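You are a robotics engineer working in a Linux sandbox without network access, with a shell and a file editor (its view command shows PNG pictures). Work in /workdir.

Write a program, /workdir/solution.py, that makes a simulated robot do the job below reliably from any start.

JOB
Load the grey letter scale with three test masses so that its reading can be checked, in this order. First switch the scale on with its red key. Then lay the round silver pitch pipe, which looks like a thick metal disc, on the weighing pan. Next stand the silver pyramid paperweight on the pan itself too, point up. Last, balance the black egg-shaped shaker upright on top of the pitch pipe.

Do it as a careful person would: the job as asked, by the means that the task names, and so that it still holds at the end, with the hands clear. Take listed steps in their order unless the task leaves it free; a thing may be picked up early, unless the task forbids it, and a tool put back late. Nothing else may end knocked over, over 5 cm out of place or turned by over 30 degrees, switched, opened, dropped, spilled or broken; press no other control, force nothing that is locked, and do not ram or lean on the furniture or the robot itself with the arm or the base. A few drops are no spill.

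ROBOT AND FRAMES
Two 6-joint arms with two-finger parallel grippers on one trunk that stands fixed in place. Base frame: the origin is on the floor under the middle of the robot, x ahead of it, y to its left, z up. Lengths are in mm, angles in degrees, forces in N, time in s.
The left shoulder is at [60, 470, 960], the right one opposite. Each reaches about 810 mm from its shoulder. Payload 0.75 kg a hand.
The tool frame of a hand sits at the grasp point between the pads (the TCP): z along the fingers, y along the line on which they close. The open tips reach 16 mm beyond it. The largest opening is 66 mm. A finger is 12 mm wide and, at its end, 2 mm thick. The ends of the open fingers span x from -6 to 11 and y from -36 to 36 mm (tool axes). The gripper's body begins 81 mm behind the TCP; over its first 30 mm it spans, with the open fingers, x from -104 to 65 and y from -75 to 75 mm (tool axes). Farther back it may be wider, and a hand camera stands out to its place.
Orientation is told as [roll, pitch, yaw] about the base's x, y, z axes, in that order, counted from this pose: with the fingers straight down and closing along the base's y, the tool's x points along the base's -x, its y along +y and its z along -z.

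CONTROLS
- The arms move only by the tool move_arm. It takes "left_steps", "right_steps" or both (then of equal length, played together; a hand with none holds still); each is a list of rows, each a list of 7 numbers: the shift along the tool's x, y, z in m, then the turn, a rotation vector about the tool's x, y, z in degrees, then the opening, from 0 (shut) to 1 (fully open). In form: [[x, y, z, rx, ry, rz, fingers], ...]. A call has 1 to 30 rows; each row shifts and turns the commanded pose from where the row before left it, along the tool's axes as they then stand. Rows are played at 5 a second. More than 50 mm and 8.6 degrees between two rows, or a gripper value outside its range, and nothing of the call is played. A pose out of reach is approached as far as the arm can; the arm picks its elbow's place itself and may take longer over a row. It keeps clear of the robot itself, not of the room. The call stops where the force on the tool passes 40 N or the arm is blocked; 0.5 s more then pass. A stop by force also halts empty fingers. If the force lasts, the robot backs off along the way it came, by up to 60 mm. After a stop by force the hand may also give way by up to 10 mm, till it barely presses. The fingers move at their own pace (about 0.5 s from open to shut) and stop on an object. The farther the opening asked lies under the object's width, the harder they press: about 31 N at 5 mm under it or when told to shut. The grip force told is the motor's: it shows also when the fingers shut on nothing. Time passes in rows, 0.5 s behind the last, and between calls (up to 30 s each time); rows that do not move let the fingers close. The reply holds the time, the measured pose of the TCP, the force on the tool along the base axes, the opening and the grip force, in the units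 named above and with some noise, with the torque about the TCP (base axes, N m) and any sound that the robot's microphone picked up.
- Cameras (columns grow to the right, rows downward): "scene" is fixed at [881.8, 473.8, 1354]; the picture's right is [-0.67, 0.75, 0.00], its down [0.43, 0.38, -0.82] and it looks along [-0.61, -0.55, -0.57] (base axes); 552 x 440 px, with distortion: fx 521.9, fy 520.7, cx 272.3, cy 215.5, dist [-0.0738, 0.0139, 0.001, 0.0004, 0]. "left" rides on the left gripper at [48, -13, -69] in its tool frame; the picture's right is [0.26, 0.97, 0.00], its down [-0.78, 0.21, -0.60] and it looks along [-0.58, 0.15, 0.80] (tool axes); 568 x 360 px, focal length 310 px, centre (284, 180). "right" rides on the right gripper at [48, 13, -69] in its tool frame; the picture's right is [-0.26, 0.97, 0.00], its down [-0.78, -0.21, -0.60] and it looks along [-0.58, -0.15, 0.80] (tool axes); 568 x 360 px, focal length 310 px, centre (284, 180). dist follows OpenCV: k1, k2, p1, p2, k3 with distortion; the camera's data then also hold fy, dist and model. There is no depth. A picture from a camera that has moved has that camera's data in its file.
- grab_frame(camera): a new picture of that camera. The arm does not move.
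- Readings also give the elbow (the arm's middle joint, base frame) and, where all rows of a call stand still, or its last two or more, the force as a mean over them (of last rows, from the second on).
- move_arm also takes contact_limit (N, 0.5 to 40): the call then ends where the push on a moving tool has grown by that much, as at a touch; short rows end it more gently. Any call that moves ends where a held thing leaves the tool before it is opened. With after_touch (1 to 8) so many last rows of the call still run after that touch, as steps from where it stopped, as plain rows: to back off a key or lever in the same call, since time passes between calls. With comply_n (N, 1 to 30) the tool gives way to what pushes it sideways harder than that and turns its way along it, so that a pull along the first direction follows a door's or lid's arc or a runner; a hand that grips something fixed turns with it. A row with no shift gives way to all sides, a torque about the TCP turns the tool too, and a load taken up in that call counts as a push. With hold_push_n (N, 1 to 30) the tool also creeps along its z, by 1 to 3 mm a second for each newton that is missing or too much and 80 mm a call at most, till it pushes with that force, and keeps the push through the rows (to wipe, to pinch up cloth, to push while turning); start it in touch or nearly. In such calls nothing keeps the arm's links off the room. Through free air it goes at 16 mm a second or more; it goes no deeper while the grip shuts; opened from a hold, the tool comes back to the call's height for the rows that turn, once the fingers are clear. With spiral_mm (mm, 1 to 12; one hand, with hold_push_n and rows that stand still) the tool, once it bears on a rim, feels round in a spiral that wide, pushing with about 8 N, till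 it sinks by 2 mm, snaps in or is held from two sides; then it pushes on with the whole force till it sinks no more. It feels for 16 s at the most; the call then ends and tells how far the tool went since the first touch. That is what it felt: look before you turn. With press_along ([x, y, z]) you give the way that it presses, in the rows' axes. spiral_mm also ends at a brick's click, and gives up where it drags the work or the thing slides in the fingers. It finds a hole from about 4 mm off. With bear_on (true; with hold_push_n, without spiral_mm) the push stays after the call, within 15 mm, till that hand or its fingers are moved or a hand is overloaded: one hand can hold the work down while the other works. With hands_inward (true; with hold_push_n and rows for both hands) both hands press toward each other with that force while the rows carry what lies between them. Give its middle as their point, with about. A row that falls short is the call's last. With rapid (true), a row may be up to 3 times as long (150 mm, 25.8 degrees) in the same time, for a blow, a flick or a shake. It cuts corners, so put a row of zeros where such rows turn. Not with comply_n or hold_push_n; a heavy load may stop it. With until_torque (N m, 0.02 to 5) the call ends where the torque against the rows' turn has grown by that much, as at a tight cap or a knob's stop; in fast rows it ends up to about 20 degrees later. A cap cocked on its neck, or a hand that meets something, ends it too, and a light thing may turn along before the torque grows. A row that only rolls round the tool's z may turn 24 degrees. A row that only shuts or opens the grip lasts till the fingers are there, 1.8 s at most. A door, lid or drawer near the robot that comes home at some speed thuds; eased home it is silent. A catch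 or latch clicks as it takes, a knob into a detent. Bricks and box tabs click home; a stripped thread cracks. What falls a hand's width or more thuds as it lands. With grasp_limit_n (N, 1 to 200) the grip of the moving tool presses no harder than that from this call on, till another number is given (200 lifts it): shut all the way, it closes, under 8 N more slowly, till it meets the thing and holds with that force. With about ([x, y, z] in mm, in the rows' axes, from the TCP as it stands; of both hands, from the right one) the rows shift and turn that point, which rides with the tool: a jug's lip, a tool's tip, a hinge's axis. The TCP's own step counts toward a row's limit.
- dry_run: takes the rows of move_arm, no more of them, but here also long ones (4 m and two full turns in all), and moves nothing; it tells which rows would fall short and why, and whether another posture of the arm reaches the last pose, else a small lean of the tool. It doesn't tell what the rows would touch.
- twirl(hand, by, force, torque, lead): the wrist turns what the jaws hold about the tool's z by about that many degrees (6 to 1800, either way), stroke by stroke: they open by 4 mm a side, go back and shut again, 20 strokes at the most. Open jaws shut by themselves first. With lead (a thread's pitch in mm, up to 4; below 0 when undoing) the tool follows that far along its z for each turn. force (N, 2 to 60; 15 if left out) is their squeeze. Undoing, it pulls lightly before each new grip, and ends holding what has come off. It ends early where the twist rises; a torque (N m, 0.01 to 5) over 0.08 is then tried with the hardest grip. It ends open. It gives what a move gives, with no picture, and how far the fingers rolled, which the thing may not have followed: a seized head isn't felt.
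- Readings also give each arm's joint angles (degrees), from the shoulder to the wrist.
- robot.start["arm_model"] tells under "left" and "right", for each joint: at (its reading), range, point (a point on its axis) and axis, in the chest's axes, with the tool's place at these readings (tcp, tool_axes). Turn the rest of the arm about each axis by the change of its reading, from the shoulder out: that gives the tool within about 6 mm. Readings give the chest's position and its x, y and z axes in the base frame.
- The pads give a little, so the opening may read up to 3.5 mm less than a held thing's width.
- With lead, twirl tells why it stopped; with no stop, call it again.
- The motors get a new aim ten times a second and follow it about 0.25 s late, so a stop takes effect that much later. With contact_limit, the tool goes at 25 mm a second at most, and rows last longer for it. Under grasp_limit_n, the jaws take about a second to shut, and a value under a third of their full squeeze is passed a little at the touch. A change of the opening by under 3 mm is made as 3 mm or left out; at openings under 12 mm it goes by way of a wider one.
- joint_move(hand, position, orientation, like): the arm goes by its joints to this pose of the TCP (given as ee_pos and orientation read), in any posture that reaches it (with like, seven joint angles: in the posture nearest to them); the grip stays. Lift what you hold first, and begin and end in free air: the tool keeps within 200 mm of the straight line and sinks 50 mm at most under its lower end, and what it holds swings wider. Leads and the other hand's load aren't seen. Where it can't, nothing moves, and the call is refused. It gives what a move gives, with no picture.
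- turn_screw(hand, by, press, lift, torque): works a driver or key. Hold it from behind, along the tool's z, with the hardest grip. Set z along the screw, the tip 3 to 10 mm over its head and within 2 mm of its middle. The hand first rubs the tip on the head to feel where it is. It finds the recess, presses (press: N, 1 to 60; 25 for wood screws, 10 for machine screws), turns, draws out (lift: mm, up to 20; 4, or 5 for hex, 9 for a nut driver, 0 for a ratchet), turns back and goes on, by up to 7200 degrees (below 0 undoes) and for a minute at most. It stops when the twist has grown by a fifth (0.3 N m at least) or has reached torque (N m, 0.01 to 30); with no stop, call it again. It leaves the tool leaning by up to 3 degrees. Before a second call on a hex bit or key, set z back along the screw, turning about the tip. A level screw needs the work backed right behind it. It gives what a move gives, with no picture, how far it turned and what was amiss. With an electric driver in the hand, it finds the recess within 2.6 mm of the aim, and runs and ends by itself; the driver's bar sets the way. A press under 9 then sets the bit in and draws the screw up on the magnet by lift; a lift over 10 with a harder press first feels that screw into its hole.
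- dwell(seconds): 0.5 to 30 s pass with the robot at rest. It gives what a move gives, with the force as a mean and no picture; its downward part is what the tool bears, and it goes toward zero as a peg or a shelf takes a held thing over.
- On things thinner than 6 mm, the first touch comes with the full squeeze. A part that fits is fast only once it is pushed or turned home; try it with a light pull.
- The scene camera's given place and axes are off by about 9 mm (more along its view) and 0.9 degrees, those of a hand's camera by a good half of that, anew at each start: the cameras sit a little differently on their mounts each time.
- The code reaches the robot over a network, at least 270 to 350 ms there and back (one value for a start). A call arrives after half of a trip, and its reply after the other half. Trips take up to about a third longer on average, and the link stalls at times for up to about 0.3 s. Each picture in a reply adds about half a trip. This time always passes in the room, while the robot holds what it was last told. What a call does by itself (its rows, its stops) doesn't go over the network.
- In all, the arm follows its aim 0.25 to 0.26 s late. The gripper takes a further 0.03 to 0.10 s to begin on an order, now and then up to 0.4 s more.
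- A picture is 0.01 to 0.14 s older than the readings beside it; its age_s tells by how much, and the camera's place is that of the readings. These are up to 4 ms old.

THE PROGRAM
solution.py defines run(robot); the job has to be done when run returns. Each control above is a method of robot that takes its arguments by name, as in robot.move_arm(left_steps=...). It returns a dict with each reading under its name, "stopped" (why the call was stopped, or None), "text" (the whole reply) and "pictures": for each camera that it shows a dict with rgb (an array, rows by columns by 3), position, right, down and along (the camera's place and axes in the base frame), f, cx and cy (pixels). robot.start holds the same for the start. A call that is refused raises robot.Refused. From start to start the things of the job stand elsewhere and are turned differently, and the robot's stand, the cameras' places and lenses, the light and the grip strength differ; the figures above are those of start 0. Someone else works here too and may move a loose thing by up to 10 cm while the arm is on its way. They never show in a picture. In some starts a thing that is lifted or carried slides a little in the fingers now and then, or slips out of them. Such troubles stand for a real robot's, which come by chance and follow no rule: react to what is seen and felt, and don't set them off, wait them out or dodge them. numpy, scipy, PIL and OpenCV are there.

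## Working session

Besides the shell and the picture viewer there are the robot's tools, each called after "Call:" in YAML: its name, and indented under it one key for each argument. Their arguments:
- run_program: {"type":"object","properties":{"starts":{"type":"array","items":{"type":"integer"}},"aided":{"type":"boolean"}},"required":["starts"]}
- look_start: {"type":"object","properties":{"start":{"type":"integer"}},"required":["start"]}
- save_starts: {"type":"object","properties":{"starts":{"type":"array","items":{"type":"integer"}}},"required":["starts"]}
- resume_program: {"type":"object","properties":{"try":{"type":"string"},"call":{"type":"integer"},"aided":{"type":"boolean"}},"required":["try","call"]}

Start 0 reads:
time: 0.0
left_ee_pos: [310.6, 171.1, 1118.2]
left_orientation: [0.4, 0.3, -0.1]
left_force: [-0.6, 0.1, -0.4]
left_moment: [0.07, 0.03, -0.04]
left_finger_gap: 65.9
left_grip_force: 0.1
left_joint angles: [50.0, 7.9, 0.0, 68.8, 0.0, 103.9, 49.9]
left_elbow: [124.1, 392.9, 1249.1]
right_ee_pos: [347.3, -70.2, 1024.8]
right_orientation: [-0.7, 0.5, 0.1]
right_force: [0.0, -0.3, -0.3]
right_moment: [0.0, 0.02, -0.01]
right_finger_gap: 65.9
right_grip_force: 0.0
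right_joint angles: [54.3, 28.8, 0.0, 55.3, 0.0, 96.7, 54.2]
right_elbow: [175.0, -309.9, 1193.7]
chest position: [0.1, 0.2, 960.0]
chest axes: [[1.0, 0.0001, 0.0], [-0.0001, 1.0, 0.0], [0.0, 0.0, 1.0]]
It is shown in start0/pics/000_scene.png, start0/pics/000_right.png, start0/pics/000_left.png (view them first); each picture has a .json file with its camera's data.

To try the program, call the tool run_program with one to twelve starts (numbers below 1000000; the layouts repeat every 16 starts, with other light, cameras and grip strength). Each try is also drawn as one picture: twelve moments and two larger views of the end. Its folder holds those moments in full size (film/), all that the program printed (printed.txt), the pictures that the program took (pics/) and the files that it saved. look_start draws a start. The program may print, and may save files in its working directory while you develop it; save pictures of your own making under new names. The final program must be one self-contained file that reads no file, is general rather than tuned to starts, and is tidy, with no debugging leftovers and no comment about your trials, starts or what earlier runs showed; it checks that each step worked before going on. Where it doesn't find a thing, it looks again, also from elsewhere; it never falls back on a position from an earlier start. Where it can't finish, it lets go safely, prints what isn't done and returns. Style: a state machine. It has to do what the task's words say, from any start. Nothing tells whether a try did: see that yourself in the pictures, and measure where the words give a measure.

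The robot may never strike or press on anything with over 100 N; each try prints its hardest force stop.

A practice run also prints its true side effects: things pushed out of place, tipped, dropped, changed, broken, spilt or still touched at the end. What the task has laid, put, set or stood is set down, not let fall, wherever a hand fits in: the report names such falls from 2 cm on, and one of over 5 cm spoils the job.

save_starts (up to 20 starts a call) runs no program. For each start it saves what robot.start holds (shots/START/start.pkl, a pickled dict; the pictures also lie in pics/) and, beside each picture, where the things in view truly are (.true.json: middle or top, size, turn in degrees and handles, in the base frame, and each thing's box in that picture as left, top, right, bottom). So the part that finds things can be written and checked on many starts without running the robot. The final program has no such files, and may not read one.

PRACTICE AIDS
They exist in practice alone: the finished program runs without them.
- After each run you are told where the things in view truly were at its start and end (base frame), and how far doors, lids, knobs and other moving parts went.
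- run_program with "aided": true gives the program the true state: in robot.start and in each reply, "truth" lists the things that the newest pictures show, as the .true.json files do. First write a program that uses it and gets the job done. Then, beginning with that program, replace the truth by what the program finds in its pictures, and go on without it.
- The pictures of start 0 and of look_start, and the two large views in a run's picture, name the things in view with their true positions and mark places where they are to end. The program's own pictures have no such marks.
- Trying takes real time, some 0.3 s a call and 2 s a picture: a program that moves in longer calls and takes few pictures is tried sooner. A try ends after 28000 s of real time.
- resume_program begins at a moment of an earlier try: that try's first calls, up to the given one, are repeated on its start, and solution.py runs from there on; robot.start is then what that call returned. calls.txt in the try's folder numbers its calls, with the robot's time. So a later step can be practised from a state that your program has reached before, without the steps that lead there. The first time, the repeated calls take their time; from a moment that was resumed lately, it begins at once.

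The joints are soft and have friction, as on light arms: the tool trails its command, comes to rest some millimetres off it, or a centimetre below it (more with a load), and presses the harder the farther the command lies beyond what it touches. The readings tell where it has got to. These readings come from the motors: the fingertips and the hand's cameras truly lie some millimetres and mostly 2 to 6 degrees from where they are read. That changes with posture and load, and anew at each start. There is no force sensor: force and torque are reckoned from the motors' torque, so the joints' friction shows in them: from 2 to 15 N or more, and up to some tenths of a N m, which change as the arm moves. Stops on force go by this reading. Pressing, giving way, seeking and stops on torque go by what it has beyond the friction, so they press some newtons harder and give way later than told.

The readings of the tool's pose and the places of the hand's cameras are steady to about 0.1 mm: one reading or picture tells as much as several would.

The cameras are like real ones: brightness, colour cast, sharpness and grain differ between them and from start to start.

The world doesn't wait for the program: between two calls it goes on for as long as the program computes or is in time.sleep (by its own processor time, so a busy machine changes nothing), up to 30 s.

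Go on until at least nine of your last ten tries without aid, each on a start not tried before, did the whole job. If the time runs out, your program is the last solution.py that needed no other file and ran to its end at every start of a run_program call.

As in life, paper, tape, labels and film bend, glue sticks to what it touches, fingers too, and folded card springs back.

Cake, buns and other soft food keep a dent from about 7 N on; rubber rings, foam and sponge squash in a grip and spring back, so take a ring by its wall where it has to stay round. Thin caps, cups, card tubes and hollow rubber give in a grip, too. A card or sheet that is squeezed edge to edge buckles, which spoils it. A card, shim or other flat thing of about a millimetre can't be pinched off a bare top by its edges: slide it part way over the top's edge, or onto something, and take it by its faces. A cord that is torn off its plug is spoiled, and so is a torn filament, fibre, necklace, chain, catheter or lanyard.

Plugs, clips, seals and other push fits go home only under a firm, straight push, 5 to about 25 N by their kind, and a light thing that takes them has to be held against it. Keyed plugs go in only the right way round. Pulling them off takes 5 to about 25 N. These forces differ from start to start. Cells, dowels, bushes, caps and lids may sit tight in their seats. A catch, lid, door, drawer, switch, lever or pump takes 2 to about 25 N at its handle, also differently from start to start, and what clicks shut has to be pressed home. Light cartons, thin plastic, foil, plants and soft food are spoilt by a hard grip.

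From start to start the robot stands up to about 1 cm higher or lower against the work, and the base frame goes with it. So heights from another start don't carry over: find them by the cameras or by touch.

```bash
cd /workdir && ls -laR . | head -50 && cat start0/pics/*.json; nproc; free -g; python3 -c "import cv2, scipy, numpy; print(cv2.__version__, scipy.__version__, numpy.__version__)"; pip list 2>/dev/null
```

```text
.:
total 16
drwxr-xr-x  4 agent agent 4096 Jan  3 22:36 .
drwxr-xr-x 22 root  root  4096 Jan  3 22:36 ..
drwxr-xr-x  2 agent agent 4096 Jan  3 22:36 pics
drwxr-xr-x  3 agent agent 4096 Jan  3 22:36 start0

./pics:
total 8
drwxr-xr-x 2 agent agent 4096 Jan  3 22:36 .
drwxr-xr-x 4 agent agent 4096 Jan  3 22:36 ..

./start0:
total 12
drwxr-xr-x 3 agent agent 4096 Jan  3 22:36 .
drwxr-xr-x 4 agent agent 4096 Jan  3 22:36 ..
drwxr-xr-x 2 agent agent 4096 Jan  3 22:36 pics

./start0/pics:
total 932
drwxr-xr-x 2 agent agent   4096 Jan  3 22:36 .
drwxr-xr-x 3 agent agent   4096 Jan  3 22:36 ..
-rw-r--r-- 1 agent agent    194 Jan  1  1970 000_left.json
-rw-r--r-- 1 agent agent 256562 Jan  1  1970 000_left.png
-rw-r--r-- 1 agent agent    198 Jan  1  1970 000_right.json
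-rw-r--r-- 1 agent agent 290521 Jan  1  1970 000_right.png
-rw-r--r-- 1 agent agent    272 Jan  1  1970 000_scene.json
-rw-r--r-- 1 agent agent 382364 Jan  1  1970 000_scene.png
{"position": [263.3, 157.7, 1188.0], "right": [-0.2541, 0.9671, 0.01], "down": [0.7794, 0.1987, 0.5941], "along": [0.5727, 0.1589, -0.8043], "f": 309.7, "cx": 284.0, "cy": 180.0, "age_s": 0.022}{"position": [299.1, -56.0, 1094.6], "right": [0.2556, 0.9667, -0.0132], "down": [0.7806, -0.1983, 0.5928], "along": [0.5704, -0.1619, -0.8052], "f": 309.7, "cx": 284.0, "cy": 180.0, "age_s": 0.046}{"position": [881.8, 473.8, 1354.0], "right": [-0.666, 0.7459, 0.0], "down": [0.4261, 0.3804, -0.8208], "along": [-0.6123, -0.5467, -0.5712], "f": 521.9, "cx": 272.3, "cy": 215.5, "fy": 520.7, "dist": [-0.0738, 0.0139, 0.001, 0.0004, 0], "model": "radial", "age_s": 0.089}2
               total        used        free      shared  buff/cache   available
Mem:               3           0           3           0           0           3
Swap:              0           0           0
4.12.0 1.16.1 2.3.5
```

View /workdir/start0/pics/000_scene.png

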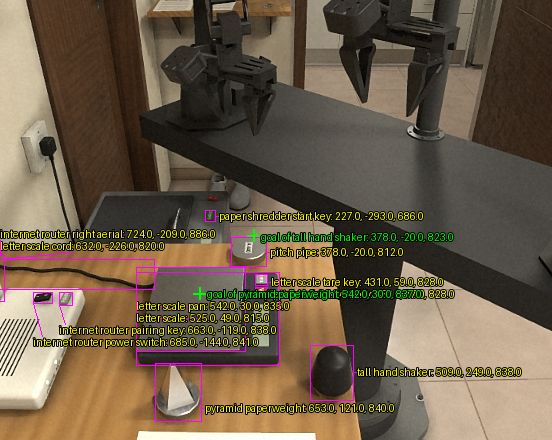

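View /workdir/start0/pics/000_right.png

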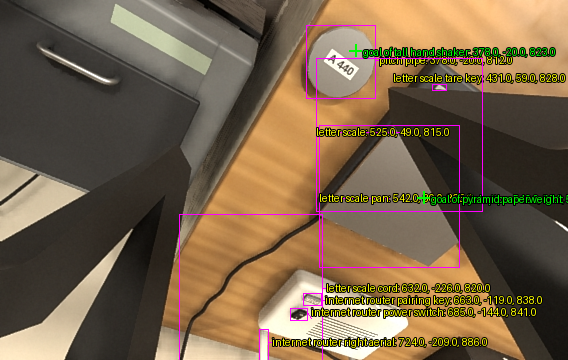

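View /workdir/start0/pics/000_left.png

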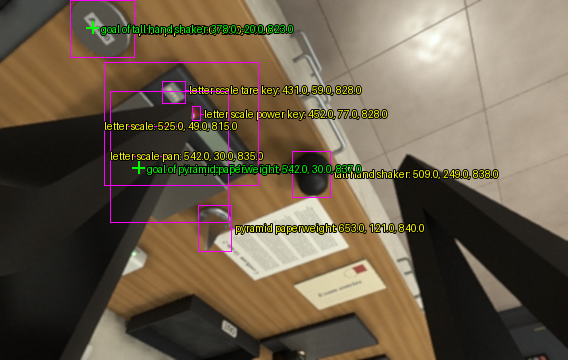

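Call:
save_starts:
  starts: [0,1,2,3,4,5,6,7,8,9,10,11,12,13,14,15]

```text
shots/0: start.pkl, pics/000_scene.true.json, pics/000_right.true.json, pics/000_left.true.json
shots/1: start.pkl, pics/000_scene.true.json, pics/000_right.true.json, pics/000_left.true.json
shots/2: start.pkl, pics/000_scene.true.json, pics/000_right.true.json, pics/000_left.true.json
shots/3: start.pkl, pics/000_scene.true.json, pics/000_right.true.json, pics/000_left.true.json
shots/4: start.pkl, pics/000_scene.true.json, pics/000_right.true.json, pics/000_left.true.json
shots/5: start.pkl, pics/000_scene.true.json, pics/000_right.true.json, pics/000_left.true.json
shots/6: start.pkl, pics/000_scene.true.json, pics/000_right.true.json, pics/000_left.true.json
shots/7: start.pkl, pics/000_scene.true.json, pics/000_right.true.json, pics/000_left.true.json
shots/8: start.pkl, pics/000_scene.true.json, pics/000_right.true.json, pics/000_left.true.json
shots/9: start.pkl, pics/000_scene.true.json, pics/000_right.true.json, pics/000_left.true.json
shots/10: start.pkl, pics/000_scene.true.json, pics/000_right.true.json, pics/000_left.true.json
shots/11: start.pkl, pics/000_scene.true.json, pics/000_right.true.json, pics/000_left.true.json
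shots/12: start.pkl, pics/000_scene.true.json, pics/000_right.true.json, pics/000_left.true.json
shots/13: start.pkl, pics/000_scene.true.json, pics/000_right.true.json, pics/000_left.true.json
shots/14: start.pkl, pics/000_scene.true.json, pics/000_right.true.json, pics/000_left.true.json
shots/15: start.pkl, pics/000_scene.true.json, pics/000_right.true.json, pics/000_left.true.json
```

```bash
cd /workdir && ls shots/0 shots/0/pics && cat shots/0/pics/000_scene.true.json && python3 -c "
import pickle
d=pickle.load(open('shots/0/start.pkl','rb'))
for k,v in d.items():
    if k=='pictures':
        for c,p in v.items(): print(c,{a:(b if a!='rgb' else b.shape) for a,b in p.items()})
    else: print(k,':',v)
"
```

```text
shots/0:
pics
start.pkl

shots/0/pics:
000_left.json
000_left.png
000_left.true.json
000_right.json
000_right.png
000_right.true.json
000_scene.json
000_scene.png
000_scene.true.json
{"time_s": 0.0, "things": [{"name": "letter scale power key", "centre": [452.0, 77.0, 828.0], "handles": [[452.0, 77.0, 830.0]], "moves": "slides", "axis": [0.0, 0.0, -1.0], "now": -0.0, "shut_open": [0.0, 3.0], "box": [255, 287, 267, 297]}, {"name": "pitch pipe", "centre": [378.0, -20.0, 812.0], "size": [60.0, 60.0, 16.0], "yaw": 40.0, "tilt": 0, "foot_top_z": [804.0, 820.0], "box": [231, 237, 266, 266]}, {"name": "letter scale weighing pan", "top": [542.0, 30.0, 837.0], "size": [166.0, 132.0], "yaw": -138.0}, {"name": "pyramid paperweight", "centre": [653.0, 121.0, 840.0], "size": [56.0, 56.0, 72.0], "yaw": -161.0, "tilt": 0, "foot_top_z": [804.0, 876.0], "box": [155, 363, 201, 421]}, {"name": "tall hand shaker", "centre": [509.0, 249.0, 838.0], "size": [55.0, 55.0, 68.0], "yaw": -66.0, "tilt": 0, "foot_top_z": [804.0, 872.0], "box": [310, 345, 353, 400]}, {"name": "letter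 scale tare key", "centre": [431.0, 59.0, 828.0], "handles": [[431.0, 59.0, 830.0]], "moves": "slides", "axis": [0.0, 0.0, -1.0], "now": -0.0, "shut_open": [0.0, 3.0], "box": [255, 274, 267, 285]}, {"name": "letter scale pan", "centre": [542.0, 30.0, 835.0], "moves": "slides", "axis": [0.0, 0.0, -1.0], "now": -0.0, "shut_open": [-1.0, 6.0], "box": [136, 267, 245, 351]}, {"name": "letter scale", "centre": [525.0, 49.0, 815.0], "size": [170.0, 190.0, 22.0], "yaw": -138.0, "tilt": 0, "foot_top_z": [804.0, 826.0], "box": [136, 272, 279, 365]}, {"name": "internet router pairing key", "centre": [663.0, -119.0, 838.0], "handles": [[663.0, -119.0, 840.0]], "moves": "slides", "axis": [0.0, 0.0, -1.0], "now": -0.0, "shut_open": [0.0, 3.0], "box": [59, 292, 72, 305]}, {"name": "letter scale cord", "centre": [632.0, -226.0, 820.0], "corners": [[537.0, -70.0, 814.0], [701.0, -326.0, 861.0], [701.0, -326.0, 868.0], [537.0, -70.0, 814.0]], "top_z": 904.0, "box": [-9, 259, 154, 289]}, {"name": "internet router power switch", "centre": [685.0, -144.0, 841.0], "handles": [[686.0, -145.0, 843.0]], "moves": "turns", "axis": [0.74, 0.67, 0.0], "pivot": [685.0, -144.0, 839.0], "now": 24.0, "shut_open": [0.0, 24.0], "box": [33, 292, 52, 303]}, {"name": "paper shredder start key", "centre": [227.0, -293.0, 686.0], "handles": [[227.0, -293.0, 688.0]], "moves": "slides", "axis": [0.0, 0.0, -1.0], "now": -0.0, "shut_open": [0.0, 3.0], "box": [205, 210, 215, 221]}, {"name": "internet router right aerial", "centre": [724.0, -209.0, 886.0], "handles": [[724.0, -209.0, 914.0]], "moves": "turns", "axis": [0.67, -0.74, 0.0], "pivot": [724.0, -209.0, 822.0], "now": 0.0, "shut_open": [0.0, 80.0], "box": [-12, 255, 4, 301]}]}stopped : None
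text : time: 0.0
left_ee_pos: [310.6, 171.1, 1118.2]
left_orientation: [0.4, 0.3, -0.1]
left_force: [-0.6, 0.1, -0.4]
left_moment: [0.07, 0.03, -0.04]
left_finger_gap: 65.9
left_grip_force: 0.1
left_joint angles: [50.0, 7.9, 0.0, 68.8, 0.0, 103.9, 49.9]
left_elbow: [124.1, 392.9, 1249.1]
right_ee_pos: [347.3, -70.2, 1024.8]
right_orientation: [-0.7, 0.5, 0.1]
right_force: [0.0, -0.3, -0.3]
right_moment: [0.0, 0.02, -0.01]
right_finger_gap: 65.9
right_grip_force: 0.0
right_joint angles: [54.3, 28.8, 0.0, 55.3, 0.0, 96.7, 54.2]
right_elbow: [175.0, -309.9, 1193.7]
chest position: [0.1, 0.2, 960.0]
chest axes: [[1.0, 0.0001, 0.0], [-0.0001, 1.0, 0.0], [0.0, 0.0, 1.0]]
time : 0.0
left_ee_pos : [310.6, 171.1, 1118.2]
left_orientation : [0.4, 0.3, -0.1]
left_force : [-0.6, 0.1, -0.4]
left_moment : [0.07, 0.03, -0.04]
left_finger_gap : 65.9
left_grip_force : 0.1
left_joint angles : [50.0, 7.9, 0.0, 68.8, 0.0, 103.9, 49.9]
left_elbow : [124.1, 392.9, 1249.1]
right_ee_pos : [347.3, -70.2, 1024.8]
right_orientation : [-0.7, 0.5, 0.1]
right_force : [0.0, -0.3, -0.3]
right_moment : [0.0, 0.02, -0.01]
right_finger_gap : 65.9
right_grip_force : 0.0
right_joint angles : [54.3, 28.8, 0.0, 55.3, 0.0, 96.7, 54.2]
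right_elbow : [175.0, -309.9, 1193.7]
chest position : [0.1, 0.2, 960.0]
chest axes : [[1.0, 0.0001, 0.0], [-0.0001, 1.0, 0.0], [0.0, 0.0, 1.0]]
scene {'position': array([ 881.8,  473.8, 1354. ]), 'right': array([-0.666 ,  0.7459,  0.    ]), 'down': array([ 0.4261,  0.3804, -0.8208]), 'along': array([-0.6123, -0.5467, -0.5712]), 'f': 521.9, 'cx': 272.3, 'cy': 215.5, 'fy': 520.7, 'dist': array([-0.0738,  0.0139,  0.001 ,  0.0004,  0.    ]), 'model': 'radial', 'age_s': 0.089, 'rgb': (440, 552, 3)}
right {'position': array([ 299.1,  -56. , 1094.6]), 'right': array([ 0.2556,  0.9667, -0.0132]), 'down': array([ 0.7806, -0.1983,  0.5928]), 'along': array([ 0.5704, -0.1619, -0.8052]), 'f': 309.7, 'cx': 284.0, 'cy': 180.0, 'age_s': 0.046, 'rgb': (360, 568, 3)}
left {'position': array([ 263.3,  157.7, 1188. ]), 'right': array([-0.2541,  0.9671,  0.01  ]), 'down': array([0.7794, 0.1987, 0.5941]), 'along': array([ 0.5727,  0.1589, -0.8043]), 'f': 309.7, 'cx': 284.0, 'cy': 180.0, 'age_s': 0.022, 'rgb': (360, 568, 3)}
arm_model : {'left': {'at': [50.05, 7.91, 0.0, 68.77, 0.0, 103.9, 49.92], 'range': [[-175.0, 175.0], [-104.0, 70.0], [0.0, 0.0], [2.0, 178.0], [-175.0, 175.0], [-105.0, 126.0], [-175.0, 175.0]], 'point': [[60.0, 470.0, -48.0], [60.0, 470.0, 0.0], [60.0, 470.0, 0.0], [124.4, 393.1, 289.0], [249.4, 244.0, 335.0], [311.9, 169.4, 358.1], [311.2, 170.2, 253.3]], 'axis': [[0.0, 0.0, -1.0], [0.7666, 0.6422, 0.0], [0.0, 0.0, 0.0], [0.7666, 0.6422, 0.0], [-0.6249, 0.7459, -0.2304], [0.7666, 0.6422, 0.0], [0.0065, -0.0077, 0.9999]], 'slides': [False, False, False, False, False, False, False], 'tcp': [310.6, 170.9, 158.3], 'tool_axes': [[-1.0, 0.0015, 0.0057], [0.0015, 1.0, 0.0077], [-0.0057, 0.0077, -1.0]]}, 'right': {'at': [54.31, 28.84, 0.0, 55.33, -0.02, 96.71, 54.2], 'range':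 [[-175.0, 175.0], [-104.0, 70.0], [0.0, 0.0], [2.0, 178.0], [-175.0, 175.0], [-105.0, 126.0], [-175.0, 175.0]], 'point': [[60.0, -470.0, -48.1], [60.0, -470.0, 0.0], [60.0, -470.0, 0.0], [174.9, -310.1, 234.1], [290.9, -148.5, 254.4], [349.0, -67.7, 264.5], [348.0, -69.0, 159.8]], 'axis': [[0.0, 0.0, 1.0], [-0.8122, 0.5834, 0.0], [0.0, 0.0, 0.0], [-0.8122, 0.5834, 0.0], [0.5804, 0.808, 0.1015], [-0.8122, 0.5834, -0.0003], [-0.0088, -0.0127, -0.9999]], 'slides': [False, False, False, False, False, False, False], 'tcp': [347.3, -70.2, 64.8], 'tool_axes': [[-1.0, -0.0011, 0.008], [-0.0012, 0.9999, -0.0127], [-0.008, -0.0127, -0.9999]]}}
```

```bash
cd /workdir && mkdir -p tmp && python3 -c "
import cv2, numpy as np
for k in range(4):
    ims=[]
    for s in range(4*k,4*k+4):
        im=cv2.imread(f'shots/{s}/pics/000_scene.png')
        im=cv2.resize(im,None,fx=1.6,fy=1.6,interpolation=cv2.INTER_CUBIC)
        cv2.putText(im,str(s),(10,30),0,1,(0,255,255),2)
        ims.append(im)
    print([i.shape for i in ims])
    cv2.imwrite(f'tmp/sc{k}.png',np.vstack([np.hstack(ims[:2]),np.hstack(ims[2:])]))
"
```

```text
[(704, 883, 3), (704, 883, 3), (704, 883, 3), (704, 883, 3)]
[(704, 883, 3), (704, 883, 3), (704, 883, 3), (704, 883, 3)]
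[(704, 883, 3), (704, 883, 3), (704, 883, 3), (704, 883, 3)]
[(704, 883, 3), (704, 883, 3), (704, 883, 3), (704, 883, 3)]
```

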